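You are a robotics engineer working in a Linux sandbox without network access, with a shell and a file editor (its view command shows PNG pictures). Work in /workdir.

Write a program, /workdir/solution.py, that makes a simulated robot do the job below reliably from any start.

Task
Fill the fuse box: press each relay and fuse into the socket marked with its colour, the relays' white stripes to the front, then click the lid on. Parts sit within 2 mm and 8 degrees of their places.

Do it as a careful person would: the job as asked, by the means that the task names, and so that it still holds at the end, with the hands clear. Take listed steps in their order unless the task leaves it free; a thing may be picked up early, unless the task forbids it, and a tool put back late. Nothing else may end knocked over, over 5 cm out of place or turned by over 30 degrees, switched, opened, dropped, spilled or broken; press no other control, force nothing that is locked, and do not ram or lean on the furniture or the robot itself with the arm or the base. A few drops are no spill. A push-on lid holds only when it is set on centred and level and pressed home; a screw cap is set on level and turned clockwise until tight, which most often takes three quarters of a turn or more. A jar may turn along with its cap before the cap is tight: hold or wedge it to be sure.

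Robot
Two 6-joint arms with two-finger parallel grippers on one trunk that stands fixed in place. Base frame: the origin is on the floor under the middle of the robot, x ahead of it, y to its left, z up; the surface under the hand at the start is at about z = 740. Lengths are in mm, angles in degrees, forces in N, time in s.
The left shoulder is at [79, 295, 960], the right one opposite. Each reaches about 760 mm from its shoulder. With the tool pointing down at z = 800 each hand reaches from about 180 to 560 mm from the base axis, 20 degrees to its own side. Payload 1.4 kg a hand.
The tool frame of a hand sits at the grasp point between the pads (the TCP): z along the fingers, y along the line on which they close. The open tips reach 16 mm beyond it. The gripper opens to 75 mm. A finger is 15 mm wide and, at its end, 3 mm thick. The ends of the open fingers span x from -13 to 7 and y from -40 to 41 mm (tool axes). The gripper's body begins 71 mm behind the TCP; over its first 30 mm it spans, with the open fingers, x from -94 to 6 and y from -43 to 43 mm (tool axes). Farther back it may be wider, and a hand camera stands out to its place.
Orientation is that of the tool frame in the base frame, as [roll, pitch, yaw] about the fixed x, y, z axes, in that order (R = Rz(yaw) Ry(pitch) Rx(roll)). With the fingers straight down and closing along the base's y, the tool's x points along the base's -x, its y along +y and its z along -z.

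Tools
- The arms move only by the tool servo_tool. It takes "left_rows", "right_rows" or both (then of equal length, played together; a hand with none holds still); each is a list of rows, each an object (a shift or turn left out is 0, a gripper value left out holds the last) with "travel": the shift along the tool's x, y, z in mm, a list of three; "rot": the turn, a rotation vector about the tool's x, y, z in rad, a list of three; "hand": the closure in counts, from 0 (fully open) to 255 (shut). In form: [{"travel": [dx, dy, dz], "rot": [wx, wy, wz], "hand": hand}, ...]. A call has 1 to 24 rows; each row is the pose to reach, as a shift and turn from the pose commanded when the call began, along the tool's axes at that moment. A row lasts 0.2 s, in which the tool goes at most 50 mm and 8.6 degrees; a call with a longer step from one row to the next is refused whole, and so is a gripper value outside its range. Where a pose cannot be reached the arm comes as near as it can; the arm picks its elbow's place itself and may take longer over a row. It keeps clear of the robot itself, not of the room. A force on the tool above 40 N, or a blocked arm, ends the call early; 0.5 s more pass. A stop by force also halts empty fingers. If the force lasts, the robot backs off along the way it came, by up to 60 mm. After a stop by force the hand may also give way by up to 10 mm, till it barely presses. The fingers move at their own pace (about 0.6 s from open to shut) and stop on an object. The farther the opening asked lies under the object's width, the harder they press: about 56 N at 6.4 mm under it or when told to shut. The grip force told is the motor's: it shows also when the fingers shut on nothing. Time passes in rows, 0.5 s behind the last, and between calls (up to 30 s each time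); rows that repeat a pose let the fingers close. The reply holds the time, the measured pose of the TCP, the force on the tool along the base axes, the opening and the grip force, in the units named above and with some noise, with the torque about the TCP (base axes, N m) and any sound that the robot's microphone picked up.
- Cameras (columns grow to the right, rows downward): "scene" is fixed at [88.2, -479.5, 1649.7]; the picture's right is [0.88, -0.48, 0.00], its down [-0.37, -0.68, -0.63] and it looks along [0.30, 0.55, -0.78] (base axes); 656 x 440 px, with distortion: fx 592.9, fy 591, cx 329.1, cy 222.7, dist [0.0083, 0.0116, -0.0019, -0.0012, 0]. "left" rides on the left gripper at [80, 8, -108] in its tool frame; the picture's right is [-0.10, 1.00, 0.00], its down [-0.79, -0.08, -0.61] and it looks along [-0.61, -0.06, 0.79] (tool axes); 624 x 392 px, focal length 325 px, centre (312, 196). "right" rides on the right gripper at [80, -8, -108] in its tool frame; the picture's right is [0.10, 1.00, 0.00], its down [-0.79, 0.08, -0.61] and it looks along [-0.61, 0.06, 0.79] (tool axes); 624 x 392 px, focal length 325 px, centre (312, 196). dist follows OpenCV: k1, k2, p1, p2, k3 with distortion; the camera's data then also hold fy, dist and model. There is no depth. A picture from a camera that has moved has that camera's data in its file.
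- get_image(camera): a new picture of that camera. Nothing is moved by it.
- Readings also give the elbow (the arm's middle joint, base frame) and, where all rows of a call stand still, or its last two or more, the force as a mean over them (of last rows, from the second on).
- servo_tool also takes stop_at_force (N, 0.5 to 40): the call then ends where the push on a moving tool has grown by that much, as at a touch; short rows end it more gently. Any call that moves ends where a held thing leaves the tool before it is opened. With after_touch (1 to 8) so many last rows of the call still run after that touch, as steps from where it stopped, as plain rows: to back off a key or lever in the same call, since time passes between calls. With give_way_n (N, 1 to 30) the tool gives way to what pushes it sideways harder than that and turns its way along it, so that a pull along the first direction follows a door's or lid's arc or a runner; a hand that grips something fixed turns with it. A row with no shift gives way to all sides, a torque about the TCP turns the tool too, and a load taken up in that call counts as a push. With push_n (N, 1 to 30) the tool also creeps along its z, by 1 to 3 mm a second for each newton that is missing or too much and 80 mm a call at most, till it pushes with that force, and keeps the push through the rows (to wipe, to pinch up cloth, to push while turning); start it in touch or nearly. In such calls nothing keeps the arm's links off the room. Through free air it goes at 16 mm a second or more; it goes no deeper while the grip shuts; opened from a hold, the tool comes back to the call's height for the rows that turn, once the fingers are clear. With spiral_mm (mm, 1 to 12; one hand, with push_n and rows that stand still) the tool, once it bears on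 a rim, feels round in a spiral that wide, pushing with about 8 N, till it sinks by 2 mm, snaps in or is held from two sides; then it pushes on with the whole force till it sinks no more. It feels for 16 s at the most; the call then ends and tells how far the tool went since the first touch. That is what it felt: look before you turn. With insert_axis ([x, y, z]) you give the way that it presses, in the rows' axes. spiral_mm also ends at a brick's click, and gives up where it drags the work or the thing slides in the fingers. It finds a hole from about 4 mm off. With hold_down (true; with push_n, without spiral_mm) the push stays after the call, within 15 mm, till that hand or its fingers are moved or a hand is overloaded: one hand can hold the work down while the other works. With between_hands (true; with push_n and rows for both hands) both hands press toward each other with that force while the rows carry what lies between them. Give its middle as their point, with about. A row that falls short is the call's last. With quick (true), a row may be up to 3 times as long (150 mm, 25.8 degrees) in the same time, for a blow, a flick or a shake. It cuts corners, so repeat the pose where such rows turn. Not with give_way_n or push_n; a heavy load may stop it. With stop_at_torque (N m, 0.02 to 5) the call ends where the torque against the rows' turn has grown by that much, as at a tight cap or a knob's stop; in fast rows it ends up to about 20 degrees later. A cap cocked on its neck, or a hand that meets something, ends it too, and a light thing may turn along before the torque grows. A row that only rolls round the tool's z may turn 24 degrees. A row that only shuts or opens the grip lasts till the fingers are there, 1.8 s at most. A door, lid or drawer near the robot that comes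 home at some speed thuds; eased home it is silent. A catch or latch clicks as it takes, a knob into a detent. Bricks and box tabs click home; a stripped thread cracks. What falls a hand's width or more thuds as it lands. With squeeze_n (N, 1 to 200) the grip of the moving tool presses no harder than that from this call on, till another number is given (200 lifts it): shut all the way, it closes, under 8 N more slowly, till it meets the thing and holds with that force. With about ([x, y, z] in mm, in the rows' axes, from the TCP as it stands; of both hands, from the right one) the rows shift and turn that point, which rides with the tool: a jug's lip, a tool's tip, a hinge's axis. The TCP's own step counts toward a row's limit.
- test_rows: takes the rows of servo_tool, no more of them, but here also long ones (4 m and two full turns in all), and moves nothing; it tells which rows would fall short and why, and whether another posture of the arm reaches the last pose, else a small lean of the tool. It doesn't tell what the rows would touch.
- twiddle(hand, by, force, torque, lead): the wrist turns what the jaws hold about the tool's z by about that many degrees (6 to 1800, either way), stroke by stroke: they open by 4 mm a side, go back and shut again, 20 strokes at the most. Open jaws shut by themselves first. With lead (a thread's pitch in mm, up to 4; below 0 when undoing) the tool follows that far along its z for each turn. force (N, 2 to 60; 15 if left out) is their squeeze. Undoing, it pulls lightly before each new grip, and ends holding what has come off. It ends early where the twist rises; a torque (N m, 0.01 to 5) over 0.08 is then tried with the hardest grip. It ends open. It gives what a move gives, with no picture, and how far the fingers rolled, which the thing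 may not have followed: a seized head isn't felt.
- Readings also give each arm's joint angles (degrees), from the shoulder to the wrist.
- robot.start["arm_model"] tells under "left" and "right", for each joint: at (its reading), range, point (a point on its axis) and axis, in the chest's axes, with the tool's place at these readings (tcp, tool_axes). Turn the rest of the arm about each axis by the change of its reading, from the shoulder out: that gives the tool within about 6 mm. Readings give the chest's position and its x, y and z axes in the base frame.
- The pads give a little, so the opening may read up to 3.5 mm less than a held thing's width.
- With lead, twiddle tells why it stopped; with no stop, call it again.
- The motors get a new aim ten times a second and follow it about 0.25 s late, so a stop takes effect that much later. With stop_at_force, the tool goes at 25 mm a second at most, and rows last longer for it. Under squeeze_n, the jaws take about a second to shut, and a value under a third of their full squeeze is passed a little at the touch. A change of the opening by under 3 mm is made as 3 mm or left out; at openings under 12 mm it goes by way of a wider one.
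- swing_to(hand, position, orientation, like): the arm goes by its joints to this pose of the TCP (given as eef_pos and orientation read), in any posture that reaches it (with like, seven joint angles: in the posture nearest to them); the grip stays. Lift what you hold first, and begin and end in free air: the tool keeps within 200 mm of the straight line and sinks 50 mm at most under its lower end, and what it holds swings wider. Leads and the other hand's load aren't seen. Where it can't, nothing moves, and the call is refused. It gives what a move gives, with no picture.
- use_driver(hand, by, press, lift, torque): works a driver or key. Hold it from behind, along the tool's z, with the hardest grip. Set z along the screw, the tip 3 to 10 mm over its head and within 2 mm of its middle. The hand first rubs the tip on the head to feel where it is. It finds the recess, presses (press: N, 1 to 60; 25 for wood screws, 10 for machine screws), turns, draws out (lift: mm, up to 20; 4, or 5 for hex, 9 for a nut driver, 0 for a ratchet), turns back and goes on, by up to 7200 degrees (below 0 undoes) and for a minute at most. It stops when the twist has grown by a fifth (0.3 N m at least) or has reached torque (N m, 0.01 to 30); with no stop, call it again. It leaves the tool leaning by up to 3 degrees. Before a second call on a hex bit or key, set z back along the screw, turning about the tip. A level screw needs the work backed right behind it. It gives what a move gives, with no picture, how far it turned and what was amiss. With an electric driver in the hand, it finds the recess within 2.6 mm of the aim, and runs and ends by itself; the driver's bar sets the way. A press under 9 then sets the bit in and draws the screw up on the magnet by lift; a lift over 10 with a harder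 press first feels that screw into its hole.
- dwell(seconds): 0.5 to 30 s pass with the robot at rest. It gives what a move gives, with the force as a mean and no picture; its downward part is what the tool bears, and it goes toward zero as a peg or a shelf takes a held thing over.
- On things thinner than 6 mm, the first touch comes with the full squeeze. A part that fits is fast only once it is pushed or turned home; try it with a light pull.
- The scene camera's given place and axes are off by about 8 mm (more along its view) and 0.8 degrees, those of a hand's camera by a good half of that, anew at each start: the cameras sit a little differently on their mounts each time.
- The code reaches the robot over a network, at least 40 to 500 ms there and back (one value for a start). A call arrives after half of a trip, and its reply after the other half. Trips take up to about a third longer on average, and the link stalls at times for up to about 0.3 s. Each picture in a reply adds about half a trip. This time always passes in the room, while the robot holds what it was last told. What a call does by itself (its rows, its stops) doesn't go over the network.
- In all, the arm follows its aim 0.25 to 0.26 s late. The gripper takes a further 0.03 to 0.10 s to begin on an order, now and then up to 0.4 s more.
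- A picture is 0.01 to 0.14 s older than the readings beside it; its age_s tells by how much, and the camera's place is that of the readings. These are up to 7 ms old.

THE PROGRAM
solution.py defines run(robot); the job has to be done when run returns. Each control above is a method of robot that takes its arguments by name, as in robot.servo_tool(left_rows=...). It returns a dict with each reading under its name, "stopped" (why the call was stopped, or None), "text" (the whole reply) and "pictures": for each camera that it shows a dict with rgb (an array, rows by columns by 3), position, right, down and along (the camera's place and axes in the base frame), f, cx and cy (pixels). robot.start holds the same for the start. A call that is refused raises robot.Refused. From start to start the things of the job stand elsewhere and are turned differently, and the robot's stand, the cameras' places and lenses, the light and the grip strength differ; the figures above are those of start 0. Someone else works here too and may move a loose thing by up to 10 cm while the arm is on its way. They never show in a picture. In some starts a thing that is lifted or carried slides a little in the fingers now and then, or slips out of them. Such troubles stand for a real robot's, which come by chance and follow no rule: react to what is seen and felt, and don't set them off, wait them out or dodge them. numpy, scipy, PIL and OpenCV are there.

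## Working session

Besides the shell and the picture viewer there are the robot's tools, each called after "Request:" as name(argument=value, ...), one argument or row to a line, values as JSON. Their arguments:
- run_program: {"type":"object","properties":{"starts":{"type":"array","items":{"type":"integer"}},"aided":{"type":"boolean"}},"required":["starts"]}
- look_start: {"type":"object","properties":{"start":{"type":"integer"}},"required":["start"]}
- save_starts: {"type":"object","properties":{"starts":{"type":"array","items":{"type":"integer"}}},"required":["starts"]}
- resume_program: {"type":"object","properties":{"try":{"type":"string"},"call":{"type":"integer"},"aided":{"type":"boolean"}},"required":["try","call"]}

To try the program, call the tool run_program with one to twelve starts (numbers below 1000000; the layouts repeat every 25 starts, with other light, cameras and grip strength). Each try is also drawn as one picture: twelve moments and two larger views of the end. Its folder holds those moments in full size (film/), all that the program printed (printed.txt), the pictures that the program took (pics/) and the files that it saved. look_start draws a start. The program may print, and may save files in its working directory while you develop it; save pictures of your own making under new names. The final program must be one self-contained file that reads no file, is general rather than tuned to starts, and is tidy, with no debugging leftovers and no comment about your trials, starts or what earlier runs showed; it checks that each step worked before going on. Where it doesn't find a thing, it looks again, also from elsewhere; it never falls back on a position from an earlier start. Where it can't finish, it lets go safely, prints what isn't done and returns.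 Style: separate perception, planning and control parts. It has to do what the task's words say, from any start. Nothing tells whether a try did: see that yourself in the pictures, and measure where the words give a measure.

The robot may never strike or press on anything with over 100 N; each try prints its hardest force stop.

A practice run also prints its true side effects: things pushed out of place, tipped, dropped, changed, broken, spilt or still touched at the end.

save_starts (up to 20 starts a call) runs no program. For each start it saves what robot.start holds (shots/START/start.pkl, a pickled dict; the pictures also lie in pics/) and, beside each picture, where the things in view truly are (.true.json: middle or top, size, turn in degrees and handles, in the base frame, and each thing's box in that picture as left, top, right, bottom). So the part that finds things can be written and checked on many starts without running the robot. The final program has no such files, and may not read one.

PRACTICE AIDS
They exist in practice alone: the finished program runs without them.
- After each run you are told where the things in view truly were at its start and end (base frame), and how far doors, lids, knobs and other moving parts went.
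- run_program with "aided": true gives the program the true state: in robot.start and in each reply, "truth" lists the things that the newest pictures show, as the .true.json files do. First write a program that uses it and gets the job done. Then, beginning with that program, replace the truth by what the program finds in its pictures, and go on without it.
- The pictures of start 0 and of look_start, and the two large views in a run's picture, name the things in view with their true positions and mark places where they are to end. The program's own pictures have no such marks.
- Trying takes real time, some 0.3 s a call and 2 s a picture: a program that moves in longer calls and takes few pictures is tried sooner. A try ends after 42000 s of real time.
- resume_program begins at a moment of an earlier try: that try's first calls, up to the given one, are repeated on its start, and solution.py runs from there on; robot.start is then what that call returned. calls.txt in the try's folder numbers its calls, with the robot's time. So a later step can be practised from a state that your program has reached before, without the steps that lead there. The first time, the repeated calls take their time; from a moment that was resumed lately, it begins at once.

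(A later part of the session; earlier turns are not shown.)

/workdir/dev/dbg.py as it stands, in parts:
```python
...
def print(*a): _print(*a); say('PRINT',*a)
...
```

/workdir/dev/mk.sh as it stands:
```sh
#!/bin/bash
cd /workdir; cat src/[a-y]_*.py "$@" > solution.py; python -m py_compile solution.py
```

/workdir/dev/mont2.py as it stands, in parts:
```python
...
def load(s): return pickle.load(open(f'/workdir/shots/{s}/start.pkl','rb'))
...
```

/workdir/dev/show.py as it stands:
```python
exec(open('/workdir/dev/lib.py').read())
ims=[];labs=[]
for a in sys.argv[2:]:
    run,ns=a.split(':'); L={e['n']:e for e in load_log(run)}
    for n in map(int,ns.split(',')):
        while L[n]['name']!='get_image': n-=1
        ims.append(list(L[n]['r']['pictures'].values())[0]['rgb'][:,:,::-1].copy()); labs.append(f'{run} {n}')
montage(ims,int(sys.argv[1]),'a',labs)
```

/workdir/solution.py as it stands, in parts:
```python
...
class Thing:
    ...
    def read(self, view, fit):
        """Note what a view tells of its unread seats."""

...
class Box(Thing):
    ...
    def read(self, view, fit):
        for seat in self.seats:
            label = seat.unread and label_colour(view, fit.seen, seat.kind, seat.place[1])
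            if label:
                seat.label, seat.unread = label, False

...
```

```bash
cd /workdir; n=$(grep -n "doesn't go into" runs/029_start4/trace.txt | head -1 | cut -d: -f1); sed -n "$((n-75)),$((n+25))p" runs/029_start4/trace.txt | grep -v "see fuse box" | cut -c1-190
```

```text
[448 996s]   held [ 1.35 -0.65  0.76  0.07 -3.16 -0.39] sup 0.68 43
[448 996s]   inbox [-16.65 -14.6   13.73   2.18  -7.38   0.05] F [-5.3  1.6 22.4] lead [ -3.32  -1.64 -11.32]
[448 996s] ENTRY fuse left aimed 2 [-7.    1.61] [ 5.9   0.64 13.73  2.18 -7.38  0.05]
[451 1001s]   held [ 1.81 -0.65 -0.3   0.08 -0.92 -0.17] sup 0.60 38
[453 1007s]   held [-0.47 -0.08 -0.1  -0.78  2.38  0.86] sup 0.68 39
[453 1007s]   inbox [-25.73 -15.33  12.77  -0.71   2.81   0.66] F [-0.7 -1.6 11.3] lead [-0.87 -1.39 -5.32]
[453 1007s] ENTRY fuse left aimed 2 [-10.     1.23] [-3.18 -0.09 12.77 -0.71  2.81  0.66]
[456 1012s]   held [ 1.69 -0.61  0.33 -0.04 -2.42 -0.09] sup 0.60 38
[459 1022s]   held [ 0.81 -0.43 -0.3  -0.06  1.36  0.16] sup 0.61 36
[459 1022s]   inbox [-21.85 -15.51   6.17   0.6    2.74  -0.22] F [ 1.9 -0.7  3.7] lead [-1.97 -0.49 -0.41]
[459 1022s] ENTRY fuse left swept 1.5 [-6.09  0.82] [ 0.7  -0.27  6.17  0.6   2.74 -0.22]
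[463 1031s]   pressed False [(457, 0.9), (458, 3.7), (460, 24.2), (461, 29.2), (462, 33.6), (463, 6.7)]
[466 1035s]   held [ 1.93 -0.61  0.21  0.16 -3.26 -0.28] sup 0.63 40
[469 1046s]   held [ 0.87 -0.5   0.61  0.15 -1.67 -0.16] sup 0.65 41
[469 1046s]   inbox [-22.01 -15.6    7.19   0.65   1.18  -0.15] F [ 3.  -1.9  2.8] lead [-0.93 -1.4  -0.78]
[469 1046s] ENTRY fuse left swept 3.5 [-6.09  0.82] [ 0.54 -0.36  7.19  0.65  1.18 -0.15]
[473 1054s]   pressed False [(467, 2.2), (468, 2.8), (470, 26.3), (471, 28.6), (472, 33.8), (473, 7.0)]
[476 1058s]   held [ 0.42 -0.14 -0.37 -0.57  0.33  0.91] sup 0.70 42
[478 1064s]   held [ 2.4  -1.06  6.89 -1.06 -5.89 -0.75] sup 0.66 40
[478 1064s]   inbox [-21.35 -16.33  13.33  -0.21  -6.34  -1.63] F [ 2.  -1.9  5. ] lead [ 1.01 -0.89 -0.3 ]
[478 1064s] ENTRY fuse left aimed 3.5 [-8.09  1.28] [ 1.2  -1.09 13.33 -0.21 -6.34 -1.63]
[481 1069s]   held [ 2.19 -1.07  6.77 -0.99 -5.11 -0.63] sup 0.65 39
[484 1079s]   held [ 1.12 -0.3  -0.43 -0.8  -0.44  0.67] sup 0.59 36
[484 1079s]   inbox [-22.27 -15.51   4.62   0.56   3.38   0.83] F [ 2.2 -2.1  8.8] lead [-4.5   0.02 -4.39]
[484 1079s] ENTRY fuse left swept -0.5 [-6.81  1.48] [ 0.28 -0.27  4.62  0.56  3.38  0.83]
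[489 1089s]   pressed False [(482, 4.5), (483, 8.8), (485, 23.3), (486, 26.3), (487, 30.5), (488, 35.1), (489, 6.9)]
[492 1094s]   held [ 1.71 -0.38 -0.05 -0.85 -2.91  0.43] sup 0.57 36
[495 1104s]   held [ 1.75 -0.62 -0.72  0.05 -1.22 -0.2 ] sup 0.69 44
[495 1104s]   inbox [-19.71 -16.02  12.19   1.38   0.65  -0.77] F [ 0.  -0.8 11.6] lead [-3.76 -0.63 -5.85]
[495 1104s] ENTRY fuse left swept 1.5 [-6.81  1.48] [ 2.84 -0.78 12.19  1.38  0.65 -0.77]
[498 1109s]   held [-2.22  0.02  1.41 -0.16  4.56  0.21] sup 0.65 36
[500 1115s]   held [ 3.14 -0.96  4.11 -0.67 -7.94 -0.55] sup 0.61 38
[500 1115s]   inbox [-22.12 -16.07  10.24  -0.11 -12.06  -1.08] F [ 2.4 -1.1  5.5] lead [ 1.84  0.87 -1.15]
[500 1115s] ENTRY fuse left aimed 0.5 [-10.     2.41] [  0.43  -0.83  10.24  -0.11 -12.06  -1.08]
[503 1120s]   held [ 1.67 -0.58 -0.72  0.05 -1.07 -0.1 ] sup 0.66 42
[506 1130s]   held [ 0.57 -0.18 -0.38 -0.85 -0.48  0.74] sup 0.69 41
[506 1130s]   inbox [-18.42 -14.51  12.37  -0.95  -0.02   1.11] F [-0.3 -0.5 12.7] lead [-2.07  0.82 -4.65]
[506 1130s] ENTRY fuse left swept 5 [-8.    2.44] [ 4.13  0.73 12.37 -0.95 -0.02  1.11]
[509 1135s]   held [ 2.45 -0.67 -0.    0.12 -4.66 -0.28] sup 0.64 41
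[512 1146s]   held [ 1.65 -0.62 -0.7   0.03 -0.99 -0.23] sup 0.65 42
[512 1146s]   inbox [-26.68 -16.8   12.45   0.38   2.92  -0.08] F [-2.8 -0.1 11.2] lead [-1.42  0.46 -5.79]
[512 1146s] ENTRY fuse left swept -2 [-8.    2.01] [-4.13 -1.56 12.45  0.38  2.92 -0.08]
[515 1151s]   held [ 2.1  -0.46  0.14 -0.06 -4.2   0.15] sup 0.61 39
[518 1161s]   held [ 1.64 -0.59 -0.7   0.08 -0.94 -0.12] sup 0.67 43
[518 1161s]   inbox [-21.51 -17.1   12.48   0.1    2.15  -0.54] F [-0.1 -0.7 11.4] lead [-2.17  0.37 -5.89]
[518 1161s] ENTRY fuse left swept 1.5 [-5.52  2.94] [ 1.04 -1.86 12.48  0.1   2.15 -0.54]
[521 1166s]   held [ 2.44 -0.49 -0.31  0.32 -3.9   0.08] sup 0.68 42
[523 1169s]   held [-2.07 -0.05  1.31 -0.29  4.57 -0.05] sup 0.69 37
[525 1175s]   held [ 1.59 -0.56 -0.62  0.21 -1.   -0.18] sup 0.59 38
[525 1175s]   inbox [-19.23 -76.95  12.78   1.27  -6.28  -0.44] F [-1.7 -1.3 13.4] lead [-0.65 -1.11 -6.68]
[525 1175s] ENTRY fuse left aimed 2 [-7.    2.47] [ 3.32 -0.75 12.78  1.27 -6.28 -0.44]
[528 1180s]   held [-2.23 -0.07  1.42  0.14  4.83 -0.18] sup 0.69 38
[530 1186s]   held [ 1.54 -0.68 -0.68  0.22 -0.77 -0.44] sup 0.61 39
[530 1186s]   inbox [-18.35 -76.84  12.84   0.98  -6.48  -0.45] F [-1.6  0.6 15. ] lead [-1.94 -0.92 -6.79]
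[530 1186s] ENTRY fuse left aimed 2 [-8.99  2.92] [ 4.2  -0.64 12.84  0.98 -6.48 -0.45]
[533 1191s]   held [ 1.92 -0.69  0.6   0.21 -5.13 -0.52] sup 0.71 46
[536 1202s]   held [ 1.94 -0.85 -0.64 -0.14 -1.37 -0.56] sup 0.67 44
[536 1202s]   inbox [-21.42 -76.75   6.43  -0.49   3.23  -0.04] F [ 3.2 -2.   4.8] lead [-2.03  1.44 -1.27]
[536 1202s] ENTRY fuse left swept 1.5 [-8.   2.6] [ 1.13 -0.55  6.43 -0.49  3.23 -0.04]
[539 1206s]   seat fuse place 7 of the fuse box (orange) red rise 6.7 False
[539 1206s] PRINT Setback: the red fuse doesn't go into fuse place 5 of the fuse box.
[539 1206s] CARRY left red from fuse box (-22.55, -76.2) to fuse place 5 of the fuse box lean 28 room 42
[545 1216s]   took [ 0.25 -0.02  0.07  0.03 -0.09 -0.1 ] gap 8.0
[548 1220s]   held [-1.19 -0.22 -0.08 -0.95  4.24  0.6 ] sup 0.72 42
[550 1223s]   held [ 1.05 -1.07  4.62 -1.03 -1.48 -1.14] sup 0.70 44
[552 1229s]   held [ 0.23 -0.44 -0.14 -0.47  2.74  0.17] sup 0.66 41
[552 1229s]   inbox [-22.07 -15.68   6.11   1.11   3.51   0.31] F [ 1.9 -1.1  6. ] lead [-2.12 -0.44 -4.77]
[552 1229s] ENTRY fuse left aimed 2 [-7.    1.63] [ 0.48 -0.44  6.11  1.11  3.51  0.31]
[556 1238s]   pressed False [(549, 1.9), (551, 6.0), (553, 25.7), (554, 29.5), (555, 33.3), (556, 6.0)]
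[559 1242s]   held [-0.79 -0.29 -0.1  -0.64  3.1   0.21] sup 0.63 40
[561 1248s]   held [-0.96 -0.14 -0.08 -0.8   3.26  0.72] sup 0.68 40
[561 1248s]   inbox [-24.08 -15.24   6.69  -0.09   0.21   0.36] F [ 2.7 -1.7  2.5] lead [ 0.84 -0.63 -1.25]
[561 1248s] ENTRY fuse left aimed 2 [-7.    1.63] [-1.53  0.    6.69 -0.09  0.21  0.36]
[562 1252s] REPLY ['heard: snap']
[563 1253s]   pressed True [(556, 6.0), (557, -19.0), (558, 0.1), (560, 2.5), (562, 21.1), (563, 0.1)]
[566 1257s]   seat fuse place 5 of the fuse box (red) red rise 0.0 True
[566 1257s] CARRY left yellow from fuse holder (-29, 69) to fuse place 6 of the fuse box lean 12 room 14
[568 1261s]   see fuse holder left [367.29 -83.55 758.51  -0.     0.    30.53] sup 0.87 337 sag [ 1.   -2.94]
[570 1265s]   see fuse holder left [368.81 -84.07 759.76   0.    -0.    30.77] sup 0.91 256 sag [ 0.99 -3.2 ]
[572 1269s]   took [-0.3   0.33 -0.73  0.22 -0.25  0.02] gap 8.0
```

```bash
cd /workdir; dev/mk.sh; wc -l solution.py; cat > dev/t92.py <<'EOF'
import glob,re,numpy as np
np.set_printoptions(suppress=True,precision=2,linewidth=200)
rows=[]
for d in sorted(glob.glob('/workdir/runs/02[5-9]*')+glob.glob('/workdir/runs/03*')):
    try: T=open(d+'/trace.txt').read().split('\n')
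    except: continue
    e=None
    for l in T:
        if 'CARRY' in l: c=l
        if 'ENTRY' in l: e=l
        if 'pressed' in l and e:
            m=re.findall(r'\[([^\[\]]*)\]',e)
            try: v=np.array(m[-1].split(),float)
            except: e=None; continue
            if len(v)!=6: e=None; continue
            f=[float(x) for x in re.findall(r', (-?\d+\.\d)\)',l)]
            rows.append((d.split('/')[-1],e.split()[3],e.split()[4],'True' in l,v,f,c.split('lean')[1])); e=None
for kind in ('fuse','relay'):
    ok=[r for r in rows if r[1]==kind and r[3]]; bad=[r for r in rows if r[1]==kind and not r[3]]
    V=np.array([r[4] for r in ok]); print(kind,len(ok),len(bad),'ok mean',V.mean(0),'sd',V.std(0),'max',np.abs(V).max(0))
    print(' pitch hist',np.histogram(V[:,4],bins=np.arange(-6,7))[0])
    print(' last force',np.percentile([r[5][-2] for r in ok],[5,50,90,99]))
    for r in bad: print('  ',r[0],r[2],r[4],r[5][-4:],r[6])
EOF
python dev/t92.py
```

```text
1932 solution.py
fuse 157 97 ok mean [ 0.85 -0.2   7.53 -0.04 -0.89 -0.07] sd [0.65 0.22 1.08 0.59 1.37 0.46] max [ 2.3   0.91 10.    1.76  7.32  2.05]
 pitch hist [ 0  4  5  8 34 79 16  7  2  0  0  0]
 last force [12.98 18.6  22.1  24.04]
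   027_start11 right [ 1.55 -0.21  7.14  0.43  3.34  0.44] [28.4, 30.7, 35.9, 6.1]  24 room 40
   027_start11 right [ 1.36 -0.1   7.93 -0.07 -0.78  0.02] [28.2, 29.2, 34.8, 8.1]  28 room 43
   027_start5 right [ 0.34 -0.09  6.49 -0.13 -6.02  0.04] [25.8, 29.7, 34.2, 8.0]  24 room 42
   028_start2 right [-0.24 -0.26  9.79  0.47 -1.2  -0.15] [28.1, 29.6, 33.7, 7.0]  32 room 37
   028_start2 right [ 1.17 -0.12  7.69  0.28 -0.13  0.18] [29.3, 31.8, 12.9, 17.5]  32 room 37
   028_start2 right [ 1.3  -0.12  7.71 -0.26 -0.1  -0.05] [28.7, 32.1, 13.5, 18.4]  32 room 37
   028_start2 right [ 1.2  -0.13  7.57  0.4  -0.55  0.1 ] [30.1, 32.7, 12.7, 18.5]  32 room 37
   028_start2 right [ 1.26 -0.12  7.67  0.11 -0.36 -0.17] [30.5, 33.0, 13.1, 17.7]  32 room 37
   028_start2 right [ 1.02 -0.05  7.52 -0.07 -1.41 -0.  ] [28.5, 29.4, 33.6, 10.1]  32 room 37
   028_start2 right [ 0.93 -0.06  7.63 -0.2  -0.96  0.09] [29.6, 32.2, 14.8, 16.7]  32 room 37
   028_start2 right [ 1.69 -0.01  9.09 -0.6  -0.13 -0.02] [29.1, 28.5, 33.5, 10.7]  32 room 37
   028_start2 right [ 1.26 -0.07  7.96 -0.5  -0.44 -0.24] [30.5, 30.7, 36.0, 7.5]  32 room 37
   028_start2 right [ 1.18 -0.16  7.65  0.6  -0.1  -0.02] [29.2, 31.9, 35.1, 6.7]  32 room 37
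   028_start2 right [ 1.07 -0.14  7.64  0.55 -0.44  0.14] [28.2, 32.5, 12.9, 16.8]  32 room 37
   028_start2 right [ 1.   -0.09  7.71 -0.02 -0.48 -0.01] [28.1, 31.1, 33.3, 9.1]  32 room 37
   028_start2 right [ 1.84 -0.07  9.73 -0.24 -0.06  0.31] [29.4, 30.9, 34.1, 9.0]  32 room 37
   028_start2 right [ 1.09 -0.11  7.69  0.33 -0.42 -0.03] [28.9, 32.4, 13.3, 18.8]  32 room 37
   028_start2 right [ 1.   -0.1   8.08  0.22 -0.91  0.09] [28.2, 28.9, 33.1, 10.2]  32 room 37
   028_start2 right [ 0.82 -0.05  7.66 -0.27 -0.91  0.25] [28.8, 32.3, 14.1, 16.8]  32 room 37
   028_start2 right [ 1.22 -0.15  7.67  0.51 -0.09 -0.33] [28.7, 28.7, 33.8, 9.5]  32 room 37
   028_start2 right [ 1.43 -0.06  9.12 -0.27  0.05  0.12] [28.4, 29.7, 33.8, 11.1]  32 room 37
   028_start2 right [ 1.44 -0.19  8.67  0.45  3.74 -0.13] [28.7, 31.5, 35.4, 8.7]  32 room 37
   028_start2 right [ 2.14 -0.1   7.52  0.52 -0.33  0.14] [27.4, 29.7, 34.4, 7.1]  32 room 37
   028_start2 right [ 2.13 -0.05  7.26  0.26 -0.5   0.34] [28.6, 31.0, 35.0, 7.6]  32 room 37
   028_start2 right [ 1.57 -0.03  8.77  0.21 -0.82 -0.01] [29.2, 32.5, 13.2, 16.7]  32 room 37
   028_start2 right [ 1.86 -0.03  8.29 -0.37 -0.65  0.17] [28.0, 28.9, 33.5, 8.6]  32 room 37
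   028_start2 right [ 2.19 -0.16  7.2   0.84 -0.5   0.15] [28.1, 31.9, 35.5, 7.1]  32 room 37
   028_start2 right [ 1.73  0.02  7.7  -0.28 -1.24  0.14] [29.1, 31.6, 13.4, 16.7]  32 room 37
   028_start2 right [ 1.73  0.01  8.97 -0.09  1.37 -0.04] [29.1, 31.5, 13.6, 17.3]  32 room 37
   028_start2 right [ 0.72 -0.19  7.94  0.26 -0.38  0.15] [26.9, 30.4, 33.2, 8.7]  32 room 37
   028_start2 right [ 0.83 -0.28  8.24  0.73  1.13 -0.11] [29.7, 31.5, 13.5, 19.4]  32 room 37
   028_start2 right [ 0.64 -0.15  7.97  0.01 -0.11 -0.11] [29.3, 29.0, 36.1, 11.6]  32 room 37
   028_start2 right [ 0.66 -0.1   9.2  -0.33 -0.29  0.29] [29.1, 29.3, 33.5, 11.9]  32 room 37
   028_start2 right [ 0.87 -0.25  8.39  0.53  1.56  0.09] [28.9, 32.9, 14.3, 19.0]  32 room 37
   028_start2 right [ 0.69 -0.21  7.9   0.61 -0.45 -0.06] [27.7, 30.2, 34.1, 11.6]  32 room 37
   028_start2 right [ 0.69 -0.08  8.39 -0.49 -0.91 -0.01] [29.7, 32.6, 12.8, 18.7]  32 room 37
   028_start2 right [ 0.8  -0.17  7.52  0.61 -2.39  0.35] [28.7, 32.7, 13.5, 16.0]  32 room 37
   028_start2 right [-0.02 -0.21  9.57  0.08 -1.23 -0.62] [27.3, 31.1, 14.3, 16.4]  32 room 37
   028_start2 right [ 0.7  -0.11  8.37 -0.21 -0.68 -0.28] [27.9, 29.3, 34.2, 10.4]  32 room 37
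   028_start2 right [ 1.25 -0.19  7.54  0.79 -0.62  0.22] [30.7, 32.1, 12.8, 20.9]  32 room 37
   028_start2 right [ 1.33 -0.12  7.77 -0.04  0.3  -0.2 ] [28.2, 29.0, 33.2, 9.5]  32 room 37
   028_start2 right [ 1.19 -0.02  7.52 -0.18 -0.9   0.41] [28.1, 28.9, 33.7, 9.0]  32 room 37
   028_start2 right [ 1.35 -0.09  8.59 -0.06 -0.16  0.17] [29.2, 30.9, 34.6, 7.5]  32 room 37
   028_start2 right [ 1.28 -0.09  7.66  0.28 -0.32  0.22] [29.8, 32.9, 13.2, 18.9]  32 room 37
   028_start2 right [ 1.06 -0.09  8.51  0.22 -0.66 -0.05] [29.2, 32.4, 12.4, 17.9]  32 room 37
   028_start2 right [ 1.13 -0.03  7.64 -0.18 -1.01  0.07] [29.4, 32.8, 13.0, 17.5]  32 room 37
   028_start2 right [ 1.16 -0.11  7.73  0.29 -0.24  0.2 ] [27.9, 28.7, 33.7, 8.7]  32 room 37
   028_start2 right [ 1.67 -0.04  9.31 -0.37 -0.19  0.11] [29.5, 32.6, 12.8, 19.6]  32 room 37
   028_start2 right [ 1.27 -0.02  7.7  -0.38 -0.46  0.38] [28.9, 32.9, 14.4, 16.8]  32 room 37
   028_start2 right [ 0.57 -0.19  8.12  0.5  -0.44 -0.27] [28.1, 32.1, 13.1, 19.0]  32 room 37
   028_start2 right [ 0.5  -0.07  7.65  0.17 -2.26  0.52] [29.7, 32.8, 13.3, 18.7]  32 room 37
   028_start2 right [ 1.03 -0.23  9.08  0.53  3.52 -0.09] [29.7, 30.4, 13.7, 20.3]  32 room 37
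   028_start2 right [ 0.31 -0.12  8.23  0.1   0.47  0.1 ] [29.2, 30.9, 36.3, 12.2]  32 room 37
   028_start2 right [ 0.61 -0.13  9.17 -0.13  0.1   0.14] [28.5, 29.2, 33.2, 10.3]  32 room 37
   028_start2 right [ 0.14 -0.11  9.07 -0.03 -0.74  0.09] [27.7, 32.6, 13.5, 18.4]  32 room 37
   028_start2 right [ 0.44 -0.16  8.1   0.17 -0.66 -0.31] [29.2, 31.7, 35.6, 6.9]  32 room 37
   028_start2 right [ 0.89 -0.12  9.75 -0.01 -0.31  0.19] [29.4, 32.8, 12.4, 19.4]  32 room 37
   028_start2 right [-0.36 -0.05  9.75 -0.23 -1.29  0.07] [29.1, 30.9, 12.0, 16.8]  32 room 37
   028_start2 right [ 0.47 -0.16  8.07  0.23 -0.63 -0.28] [29.6, 30.4, 34.3, 12.8]  32 room 37
   028_start2 right [ 0.29 -0.21  8.1   0.49 -0.11  0.08] [29.1, 32.5, 13.8, 18.0]  32 room 37
   028_start2 right [ 0.15 -0.17  8.07  0.17 -0.38  0.15] [28.6, 29.6, 33.8, 9.4]  32 room 37
   028_start2 right [ 0.1  -0.02  8.08 -0.54 -0.77  0.46] [28.5, 32.9, 13.4, 19.9]  32 room 37
   028_start2 right [ 0.41 -0.16  8.55  0.09  1.32 -0.12] [30.1, 32.9, 14.2, 20.2]  32 room 37
   028_start2 right [ 0.1  -0.19  8.48  0.48  0.97 -0.04] [28.9, 29.7, 35.8, 12.3]  32 room 37
   028_start2 right [-0.73 -0.08 10.02 -0.58 -0.07  0.36] [29.2, 30.6, 36.0, 5.6]  32 room 37
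   028_start2 right [ 0.2  -0.17  8.44  0.42  0.93 -0.24] [28.9, 31.9, 13.7, 17.1]  32 room 37
   028_start2 right [-0.22 -0.11  7.91 -0.09 -1.55 -0.13] [28.7, 31.3, 12.8, 17.1]  32 room 37
   028_start2 right [ 0.1  -0.1   8.06 -0.06 -0.68  0.18] [28.3, 29.7, 35.4, 11.9]  32 room 37
   028_start2 right [ 1.25 -0.16  7.66  0.69 -0.49  0.26] [30.0, 31.1, 12.3, 17.2]  32 room 37
   028_start2 right [ 1.32 -0.15  7.88  0.24  0.43 -0.21] [27.3, 29.2, 33.2, 11.0]  32 room 37
   028_start2 right [ 1.17 -0.08  7.61  0.1  -0.94  0.35] [29.2, 32.0, 14.9, 17.9]  32 room 37
   028_start2 right [ 1.16 -0.12  7.64  0.44 -0.33  0.33] [29.2, 32.0, 13.1, 17.9]  32 room 37
   028_start2 right [ 1.06 -0.13  7.59  0.42 -0.95  0.12] [28.8, 32.2, 12.4, 18.8]  32 room 37
   028_start2 right [ 1.2  -0.03  7.62  0.05 -0.94  0.13] [28.5, 29.6, 33.8, 10.4]  32 room 37
   028_start2 right [ 1.34 -0.09  9.02 -0.08 -0.44  0.64] [29.1, 29.6, 33.6, 11.2]  32 room 37
   028_start2 right [ 1.58 -0.16  8.61  0.1   3.66 -0.18] [29.1, 30.8, 35.6, 10.1]  32 room 37
   028_start2 right [ 0.9  -0.13  7.74  0.59 -0.41  0.2 ] [28.3, 32.5, 13.6, 16.7]  32 room 37
   028_start2 right [ 1.01 -0.19  8.17  0.25  1.27 -0.02] [29.9, 32.2, 13.0, 17.8]  32 room 37
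   028_start2 right [ 0.74 -0.15  7.87  0.09 -0.18 -0.  ] [28.8, 30.3, 35.1, 11.2]  32 room 37
   028_start2 right [ 0.86 -0.03  8.99 -0.41 -0.11  0.16] [29.1, 32.1, 12.3, 19.1]  32 room 37
   028_start2 right [ 1.24 -0.2   8.88  0.19  3.88  0.15] [28.4, 31.5, 37.4, 10.4]  32 room 37
   028_start2 right [ 0.63 -0.08  7.68  0.01 -0.94  0.33] [30.0, 30.7, 34.6, 7.3]  32 room 37
   028_start2 right [ 0.7  -0.03  7.77 -0.31 -0.92  0.39] [29.4, 31.7, 12.2, 18.3]  32 room 37
   028_start2 right [ 0.74 -0.12  7.88 -0.05 -0.11 -0.07] [29.6, 33.0, 14.0, 17.6]  32 room 37
   028_start2 right [ 1.33 -0.17  9.02  0.04  4.26 -0.15] [29.2, 29.3, 35.4, 9.1]  32 room 37
   028_start2 right [ 0.37 -0.24  8.31  0.54  0.03 -0.13] [29.2, 31.4, 35.8, 6.5]  32 room 37
   028_start2 right [ 0.3  -0.16  7.8   0.23 -1.73  0.64] [28.1, 29.1, 33.7, 9.8]  32 room 37
   028_start2 right [ 0.15 -0.11  8.74 -0.34 -0.63  0.15] [28.9, 28.9, 34.0, 9.0]  32 room 37
   028_start2 right [ 0.75 -0.18  9.08 -0.04  3.08  0.1 ] [29.3, 31.6, 36.2, 11.5]  32 room 37
   028_start2 right [ 0.73 -0.2  10.02  0.15 -0.33  0.46] [28.7, 30.3, 33.7, 10.8]  32 room 37
   028_start2 right [ 0.24 -0.17  7.71  0.24 -2.44  0.44] [28.0, 31.0, 12.4, 19.0]  32 room 37
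   028_start2 right [ 0.2  -0.19  7.94  0.2  -1.02  0.52] [28.1, 29.5, 33.7, 8.7]  32 room 37
   028_start3 left [ 1.21 -0.49  5.74 -0.49 -1.49 -0.04] [27.5, 31.3, 35.5, 9.7]  28 room 39
   029_start4 left [ 0.7  -0.27  6.17  0.6   2.74 -0.22] [24.2, 29.2, 33.6, 6.7]  28 room 42
   029_start4 left [ 0.54 -0.36  7.19  0.65  1.18 -0.15] [26.3, 28.6, 33.8, 7.0]  28 room 42
   029_start4 left [ 0.28 -0.27  4.62  0.56  3.38  0.83] [26.3, 30.5, 35.1, 6.9]  28 room 42
   029_start4 left [ 0.48 -0.44  6.11  1.11  3.51  0.31] [25.7, 29.5, 33.3, 6.0]  28 room 42
relay 109 0 ok mean [ 0.24 -0.14  7.97  0.05 -0.41 -0.09] sd [0.75 0.23 0.77 0.58 1.47 0.42] max [ 4.41  0.89  9.7   1.47 11.99  1.26]
 pitch hist [ 1  1  1  2  5 85 12  0  0  1  0  0]
 last force [16.44 20.1  23.32 26.14]
```

```bash
cd /workdir; python dev/show.py 2 029_start12:164,166,168,170
```

```text
(no output)
```

View /workdir/view/a.png

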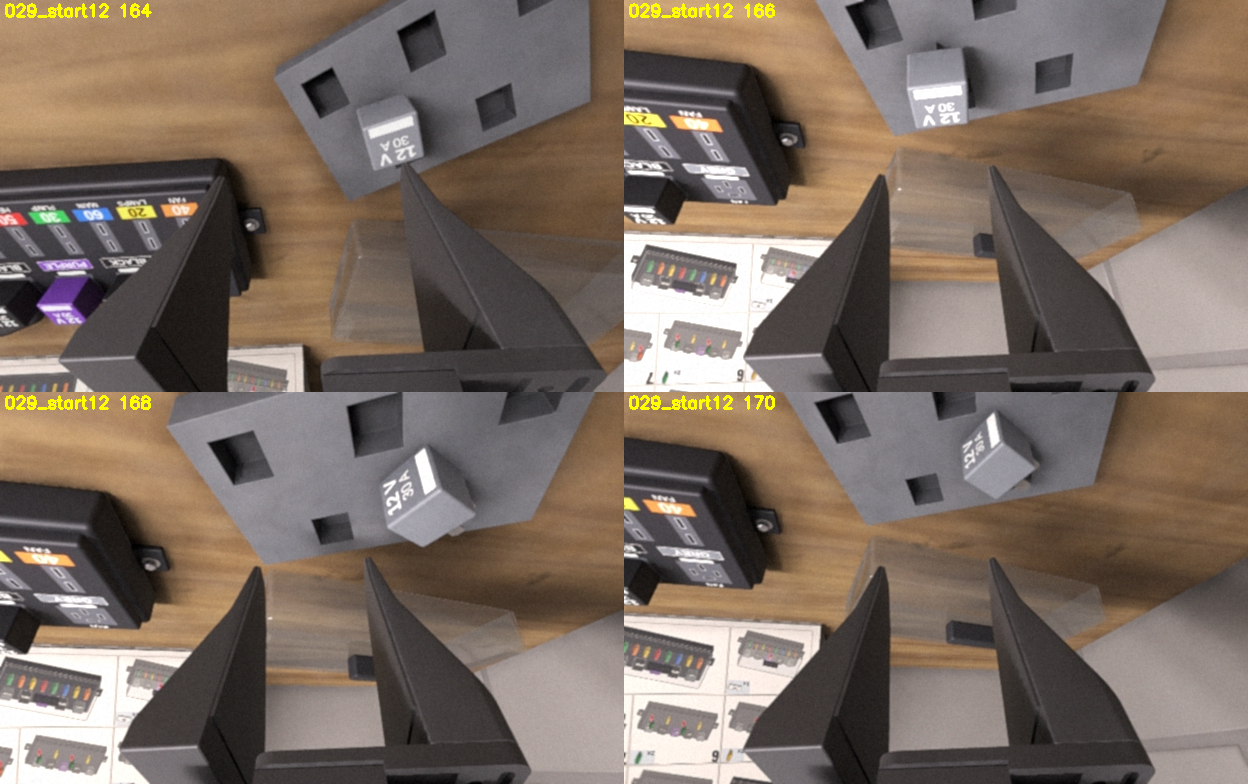

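```bash
cd /workdir; grep -n "pressed False\|CARRY\|DROP\|REGRASP\|seat " runs/029_start4/trace.txt | cut -c1-170 | sed -n 1,200p | grep -n -B6 -m1 "pressed False"; echo; for r in 027_start11 027_start5 028_start3; do echo == $r; grep -B8 -A8 "pressed False" runs/$r/trace.txt | grep "CARRY\|ENTRY\|pressed\|REPLY" | cut -c1-170; done; sed -n 1,75p src/b_shapes.py
```

```text
39-304:[398 892s]   seat fuse place 7 of the fuse box (orange) green rise 8.1 False
40-305:[398 892s] CARRY left green from fuse box (-22.55, -76.2) to fuse place 4 of the fuse box lean 28 room 43
41-319:[417 930s]   seat fuse place 4 of the fuse box (green) green rise 0.0 True
42-320:[417 930s] CARRY right red from fuse holder (29, -23) to fuse place 7 of the fuse box lean 32 room 41
43-332:[434 965s]   seat fuse place 7 of the fuse box (orange) red rise 6.5 False
44-333:[434 965s] CARRY left red from fuse box (-22.55, -76.2) to fuse place 5 of the fuse box lean 28 room 42
45:354:[463 1031s]   pressed False [(457, 0.9), (458, 3.7), (460, 24.2), (461, 29.2), (462, 33.6), (463, 6.7)]

== 027_start11
[204 372s] ENTRY fuse right aimed 2 [-7.   -3.04] [ 1.55 -0.21  7.14  0.43  3.34  0.44]
[210 383s]   pressed False [(203, 4.4), (205, 21.9), (206, 25.8), (207, 28.4), (208, 30.7), (209, 35.9), (210, 6.1)]
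[215 392s] ENTRY fuse right aimed 2 [-7.   -3.04] [ 0.97 -0.22  8.14  0.22 -0.71  0.4 ]
[217 396s] REPLY ['heard: snap']
[218 398s]   pressed True [(211, -16.3), (212, 1.0), (214, 5.1), (216, 21.2), (217, 23.7), (218, -0.4)]
[311 562s] ENTRY fuse right swept -0.5 [-8.   -4.01] [-2.84  0.03 11.26  0.02 -0.66 -0.44]
[317 576s] ENTRY fuse right swept 1.5 [-6.3  -4.03] [ 1.36 -0.1   7.93 -0.07 -0.78  0.02]
[322 584s]   pressed False [(315, 0.8), (316, 3.1), (318, 23.0), (319, 28.2), (320, 29.2), (321, 34.8), (322, 8.1)]
[327 594s] ENTRY fuse right aimed 0.5 [-8.3  -5.09] [-2.71 -0.09 11.35  0.9  -0.55 -0.08]
== 027_start5
[259 428s] ENTRY fuse right aimed 2 [-7.   -2.64] [ 0.34 -0.09  6.49 -0.13 -6.02  0.04]
[263 434s]   pressed False [(256, 0.2), (258, 5.4), (260, 25.8), (261, 29.7), (262, 34.2), (263, 8.0)]
[268 444s] ENTRY fuse right aimed 2 [-7.   -2.64] [ 0.57 -0.08  7.88 -0.1   0.58 -0.83]
[269 446s] REPLY ['heard: snap']
[270 447s]   pressed True [(263, 8.0), (264, -2.5), (265, 1.4), (267, 2.0), (269, 16.5), (270, 0.5)]
== 028_start3
[477 1040s] ENTRY fuse left aimed 2 [-7.    3.63] [ 1.21 -0.49  5.74 -0.49 -1.49 -0.04]
[482 1050s]   pressed False [(476, 8.6), (478, 25.1), (479, 27.5), (480, 31.3), (481, 35.5), (482, 9.7)]
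[487 1060s] ENTRY fuse left aimed 2 [-7.    3.63] [-0.72 -0.43  6.65 -0.48 -0.68 -0.3 ]
[488 1063s] REPLY ['heard: snap']
[489 1065s]   pressed True [(482, 9.7), (483, -15.5), (484, 1.1), (486, 4.4), (488, 18.9), (489, 3.2)]
# ======================================================================================
# Perception: what the things look like
# ======================================================================================

BENCH_Z = 740.0
PAINT = {
    "orange": (240, 115, 35), "yellow": (235, 200, 30), "green": (35, 175, 75),
    "red": (215, 30, 35), "blue": (35, 105, 220), "purple": (115, 55, 175),
    "grey": (150, 150, 150), "black": (45, 45, 45), "white": (230, 230, 230),
    "wood": (160, 134, 96), "holder": (108, 108, 108), "box": (58, 58, 58),
    "socket": (112, 112, 116), "handle": (60, 60, 64), "print": (170, 170, 170),
    "some fuse": (220, 110, 35), "some relay": (110, 105, 115), "clear": (146, 128, 104), "pin": (160, 160, 160),
}
BRIGHTER = np.ones(3) / np.sqrt(3)
ANY_CONTRAST = np.zeros(3)
CORNER_SIGNS = np.array([(a, b, c) for a in (-1, 1) for b in (-1, 1) for c in (-1, 1)])


def contrast_of(colour):
    """The direction in colour space in which a paint stands out from dull surroundings."""
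    chroma = np.array(PAINT[colour], float) - np.mean(PAINT[colour])
    if colour == "clear":
        return unit(np.array([-1.0, 0.0, 1.0]))
    if colour.startswith("some") or np.linalg.norm(chroma) < 50:
        return ANY_CONTRAST
    return unit(chroma)


class Block:
    """A box with rounded edges, set in its shape's frame by a pose.

    creases: edges between two seen faces show too. joined: the top (1) or bottom (-1) edges don't show.
    """

    def __init__(self, place, size, colour, radius=0.0, creases=False, joined=0, weight=1.0):
        self.pose = pose(place)
        self.half = np.array(size, float) / 2
        self.colour, self.radius, self.creases, self.joined, self.weight = colour, radius, creases, joined, weight

    def corners(self, margin=0.0):
        return apply(self.pose, CORNER_SIGNS * (self.half + margin))

    def faces(self, eye):
        """Outline and paint of each face that is turned to the eye."""
        local = apply(inverse(self.pose), eye)
        for axis in range(3):
            if abs(local[axis]) > self.half[axis]:
                side = CORNER_SIGNS[:, axis] == np.sign(local[axis])
                shade = 0.65 + 0.35 * abs(self.pose[2, axis])
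                yield self.corners()[side][[0, 1, 3, 2]], np.array(PAINT[self.colour]) * shade

    def lines(self, eye):
        """The edges seen from the eye: ends, outward direction, radius, contrast, weight."""
        local, core = apply(inverse(self.pose), eye), self.half - self.radius
        for along in range(3):
            a, b = (along + 1) % 3, (along + 2) % 3
            for signs in ((-1, -1), (-1, 1), (1, -1), (1, 1)):
                seen = [s * local[k] > self.half[k] for s, k in zip(signs, (a, b))]
                out = np.zeros(3)
                out[[a, b]] = signs
                if not any(seen) or (all(seen) and not self.creases) or out[2] * self.joined > 0:
                    continue
                reach = np.eye(3)[along] * core[along]
                ends = apply(self.pose, [out * core - reach, out * core + reach])
                contrast = ANY_CONTRAST if all(seen) else contrast_of(self.colour)
                yield ends, self.pose[:3, :3] @ out, self.radius, contrast, self.weight

    def hides(self, eye, points, margin):
        """Which points lie behind this block, grown by the margin."""
        back = inverse(self.pose)
        start = apply(back, eye)
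        ray = apply(back, points) - start + 1e-9
        low, high = (-self.half - margin - start) / ray, (self.half + margin - start) / ray
        enter, leave = np.minimum(low, high).max(1), np.maximum(low, high).min(1)
        return (enter < leave) & (leave > 0) & (enter < 1 - (2 * margin + 2) / np.linalg.norm(ray, axis=1))
```

```bash
cd /workdir/dev; cat > t93.py <<'EOF'
import pickle,sys,glob,numpy as np
np.set_printoptions(suppress=True,precision=1,linewidth=200)
L=pickle.load(open('/workdir/runs/029_start12/log.pkl','rb'))
for e in L:
    if 150<e['n']<200:
        if e['name']=='get_image':
            print(e['n'],[(t['name'],t['centre'],t['yaw'],t['tilt']) for t in e['r'].get('truth') or [] if t['name'] in('grey relay','relay holder') and t['centre'][0]<500])
        else: print(e['n'],'   ',e['r']['time_s'],e['r']['left_eef_pos'],e['r']['left_ft_force'],e['r'].get('heard'))
EOF
python t93.py; ls ../runs/029_start12; sed -n 147,175p ../runs/029_start12/trace.txt | cut -c1-200
```

```text
151 [('grey relay', [359.0, 334.0, 767.0], -65.0, 0), ('relay holder', [410.0, 294.0, 750.0], -65.0, 0)]
152     302.7 [358.5, 333.5, 804.8] [-0.1, 1.2, 2.4] None
153 [('grey relay', [359.0, 334.0, 767.0], -65.0, 0), ('relay holder', [410.0, 294.0, 750.0], -65.0, 0)]
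154     305.0 [358.8, 334.4, 779.0] [-0.3, 0.6, 1.7] None
155     306.3 [359.0, 334.3, 778.5] [0.0, 1.1, 6.0] None
156     308.0 [358.8, 334.1, 799.5] [1.7, -0.1, -2.0] None
157     310.3 [486.0, 196.4, 859.6] [-5.9, 2.4, 0.3] None
158     311.7 [486.9, 195.6, 860.2] [-3.8, 1.8, -0.2] None
159     314.0 [388.9, 282.8, 937.9] [0.0, -0.4, -1.5] None
160 [('grey relay', [423.0, 263.0, 779.0], -74.0, 0), ('relay holder', [410.0, 294.0, 750.0], -65.0, 0)]
161     320.3 [428.3, 188.8, 913.8] [-2.9, 1.6, 0.6] None
162 [('grey relay', [423.0, 263.0, 779.0], -74.0, 0), ('relay holder', [410.0, 294.0, 750.0], -65.0, 0)]
163     323.3 [419.1, 220.5, 846.9] [-1.1, -0.6, 0.9] None
164 [('grey relay', [423.0, 263.0, 779.0], -74.0, 0), ('relay holder', [410.0, 294.0, 750.0], -65.0, 0)]
165     344.4 [420.4, 260.3, 850.2] [-0.2, -1.3, 2.4] None
166 [('grey relay', [423.0, 263.0, 779.0], -74.0, 0), ('relay holder', [410.0, 294.0, 750.0], -65.0, 0)]
167     346.5 [419.7, 262.6, 815.9] [-4.4, 0.4, 1.3] None
168 [('grey relay', [406.0, 315.0, 774.0], -100.0, 90), ('relay holder', [410.0, 294.0, 750.0], -65.0, 0)]
169     357.4 [407.6, 276.3, 858.3] [1.8, -0.8, -1.7] None
170 [('grey relay', [406.0, 315.0, 774.0], -100.0, 90), ('relay holder', [410.0, 294.0, 750.0], -65.0, 0)]
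171     367.6 [385.6, 275.8, 875.6] [2.6, -0.1, -1.1] None
172 [('grey relay', [406.0, 315.0, 774.0], -100.0, 90), ('relay holder', [410.0, 294.0, 750.0], -65.0, 0)]
173     370.0 [373.4, 282.4, 837.4] [-0.5, -0.5, 1.1] None
174 [('grey relay', [406.0, 315.0, 774.0], -100.0, 90), ('relay holder', [410.0, 294.0, 750.0], -65.0, 0)]
175     380.4 [392.5, 274.8, 862.9] [0.4, 0.3, 1.3] None
176 [('grey relay', [406.0, 315.0, 774.0], -100.0, 90), ('relay holder', [410.0, 294.0, 750.0], -65.0, 0)]
177     382.8 [376.1, 280.8, 829.6] [-0.2, -0.2, 2.1] None
178 [('grey relay', [406.0, 315.0, 774.0], -100.0, 90), ('relay holder', [410.0, 294.0, 750.0], -65.0, 0)]
179     393.1 [378.2, 300.6, 857.9] [-0.4, -0.4, 1.6] None
180 [('grey relay', [406.0, 315.0, 774.0], -100.0, 90), ('relay holder', [410.0, 294.0, 750.0], -65.0, 0)]
181     399.2 [445.2, 197.5, 913.2] [-4.2, 1.4, -0.7] None
182 [('relay holder', [410.0, 294.0, 750.0], -65.0, 0)]
183     402.8 [593.3, 217.8, 832.2] [1.0, -1.0, 1.3] None
184 []
185     407.1 [525.8, 440.6, 832.1] [1.1, -0.3, 2.3] None
186 []
187     409.7 [546.1, 462.9, 833.1] [-0.7, 0.1, 2.1] None
188 []
189     414.0 [545.9, 462.8, 832.7] [-1.5, 0.0, 1.2] None
190 []
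191     421.5 [545.8, 462.7, 832.3] [-1.0, -0.5, 0.8] None
192     425.0 [507.5, 135.5, 914.2] [-5.7, 3.9, -1.4] None
193 []
194     429.1 [519.5, 348.4, 831.5] [1.9, -0.6, 1.7] None
195 [('relay holder', [410.0, 294.0, 750.0], -65.0, 0)]
196     433.5 [519.4, 348.2, 830.8] [-1.3, 1.2, 1.8] None
197 [('relay holder', [410.0, 294.0, 750.0], -65.0, 0)]
198     437.9 [519.3, 348.2, 830.6] [-1.2, -1.0, 0.8] None
199     440.8 [409.3, 133.9, 917.9] [-4.3, 1.4, -1.8] None
calls.txt
film
film.png
log.pkl
pics
printed.txt
solution.py
trace.txt
[178 383s] REGRASP ('left', 28.0, 'yaw 19 lean 22', '->', 'relay place 1 of the fuse box', 36.0)
[180 393s]   see grey relay left NONE
[180 393s] PRINT Setback: the grey relay isn't where it was.
[184 403s]   identify [604.02 210.65 740.  ] None
[186 407s]   identify [527.07 428.78 740.  ] None
[188 410s]   identify [547.77 451.25 740.  ] None
[190 414s]   identify [ 612.   -190.43  740.  ] None
[195 429s]   identify [518.59 337.95 740.  ] None
[197 434s]   identify [ 552.57 -155.4   740.  ] None
[202 445s]   identify [508.91 265.21 740.  ] None
[204 448s]   identify [368.26 213.03 740.  ] None
[207 460s]   identify [ 488.46 -108.57  776.34] None
[214 476s]   identify [572.13 217.08 740.  ] None
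[216 480s]   identify [498.09 291.95 740.  ] None
[218 484s]   identify [345.97 243.61 740.  ] None
[220 498s]   identify [ 292.1  -186.35  740.  ] None
[224 505s]   identify [469.36 207.42 740.  ] None
[226 509s]   identify [636.3  184.64 740.  ] None
[232 521s]   identify [607.09 226.77 780.89] None
[236 528s]   identify [ 639.43 -131.37  740.  ] None
[247 550s]   identify [610.91 -95.03 740.  ] None
[249 554s]   identify [ 444.44 -122.23  740.  ] None
[251 559s] PRINT Setback: the grey relay wasn't found.
[251 559s] CARRY right orange from fuse holder (29, 69) to fuse place 5 of the fuse box lean 24 room 39
[253 567s]   see fuse holder right [ 413.77 -211.22  761.7    -0.     -0.     36.94] sup 0.96 251 sag [-1.06  1.72]
[255 569s]   see fuse holder right [ 412.51 -212.28  761.84   -0.     -0.     37.  ] sup 0.96 312 sag [-1.2   2.04]
[257 573s]   took [-0.57 -0.42  1.21  0.12  0.15  0.2 ] gap 7.9
[260 578s]   held [ 1.03 -0.07 -0.05  0.03 -0.43 -0.23] sup 1.00 59
[260 578s]   see fuse box right [518.01  17.61 780.92   0.     0.     1.41] sup 0.95 1250 sag [-1.86  1.7 ]
```

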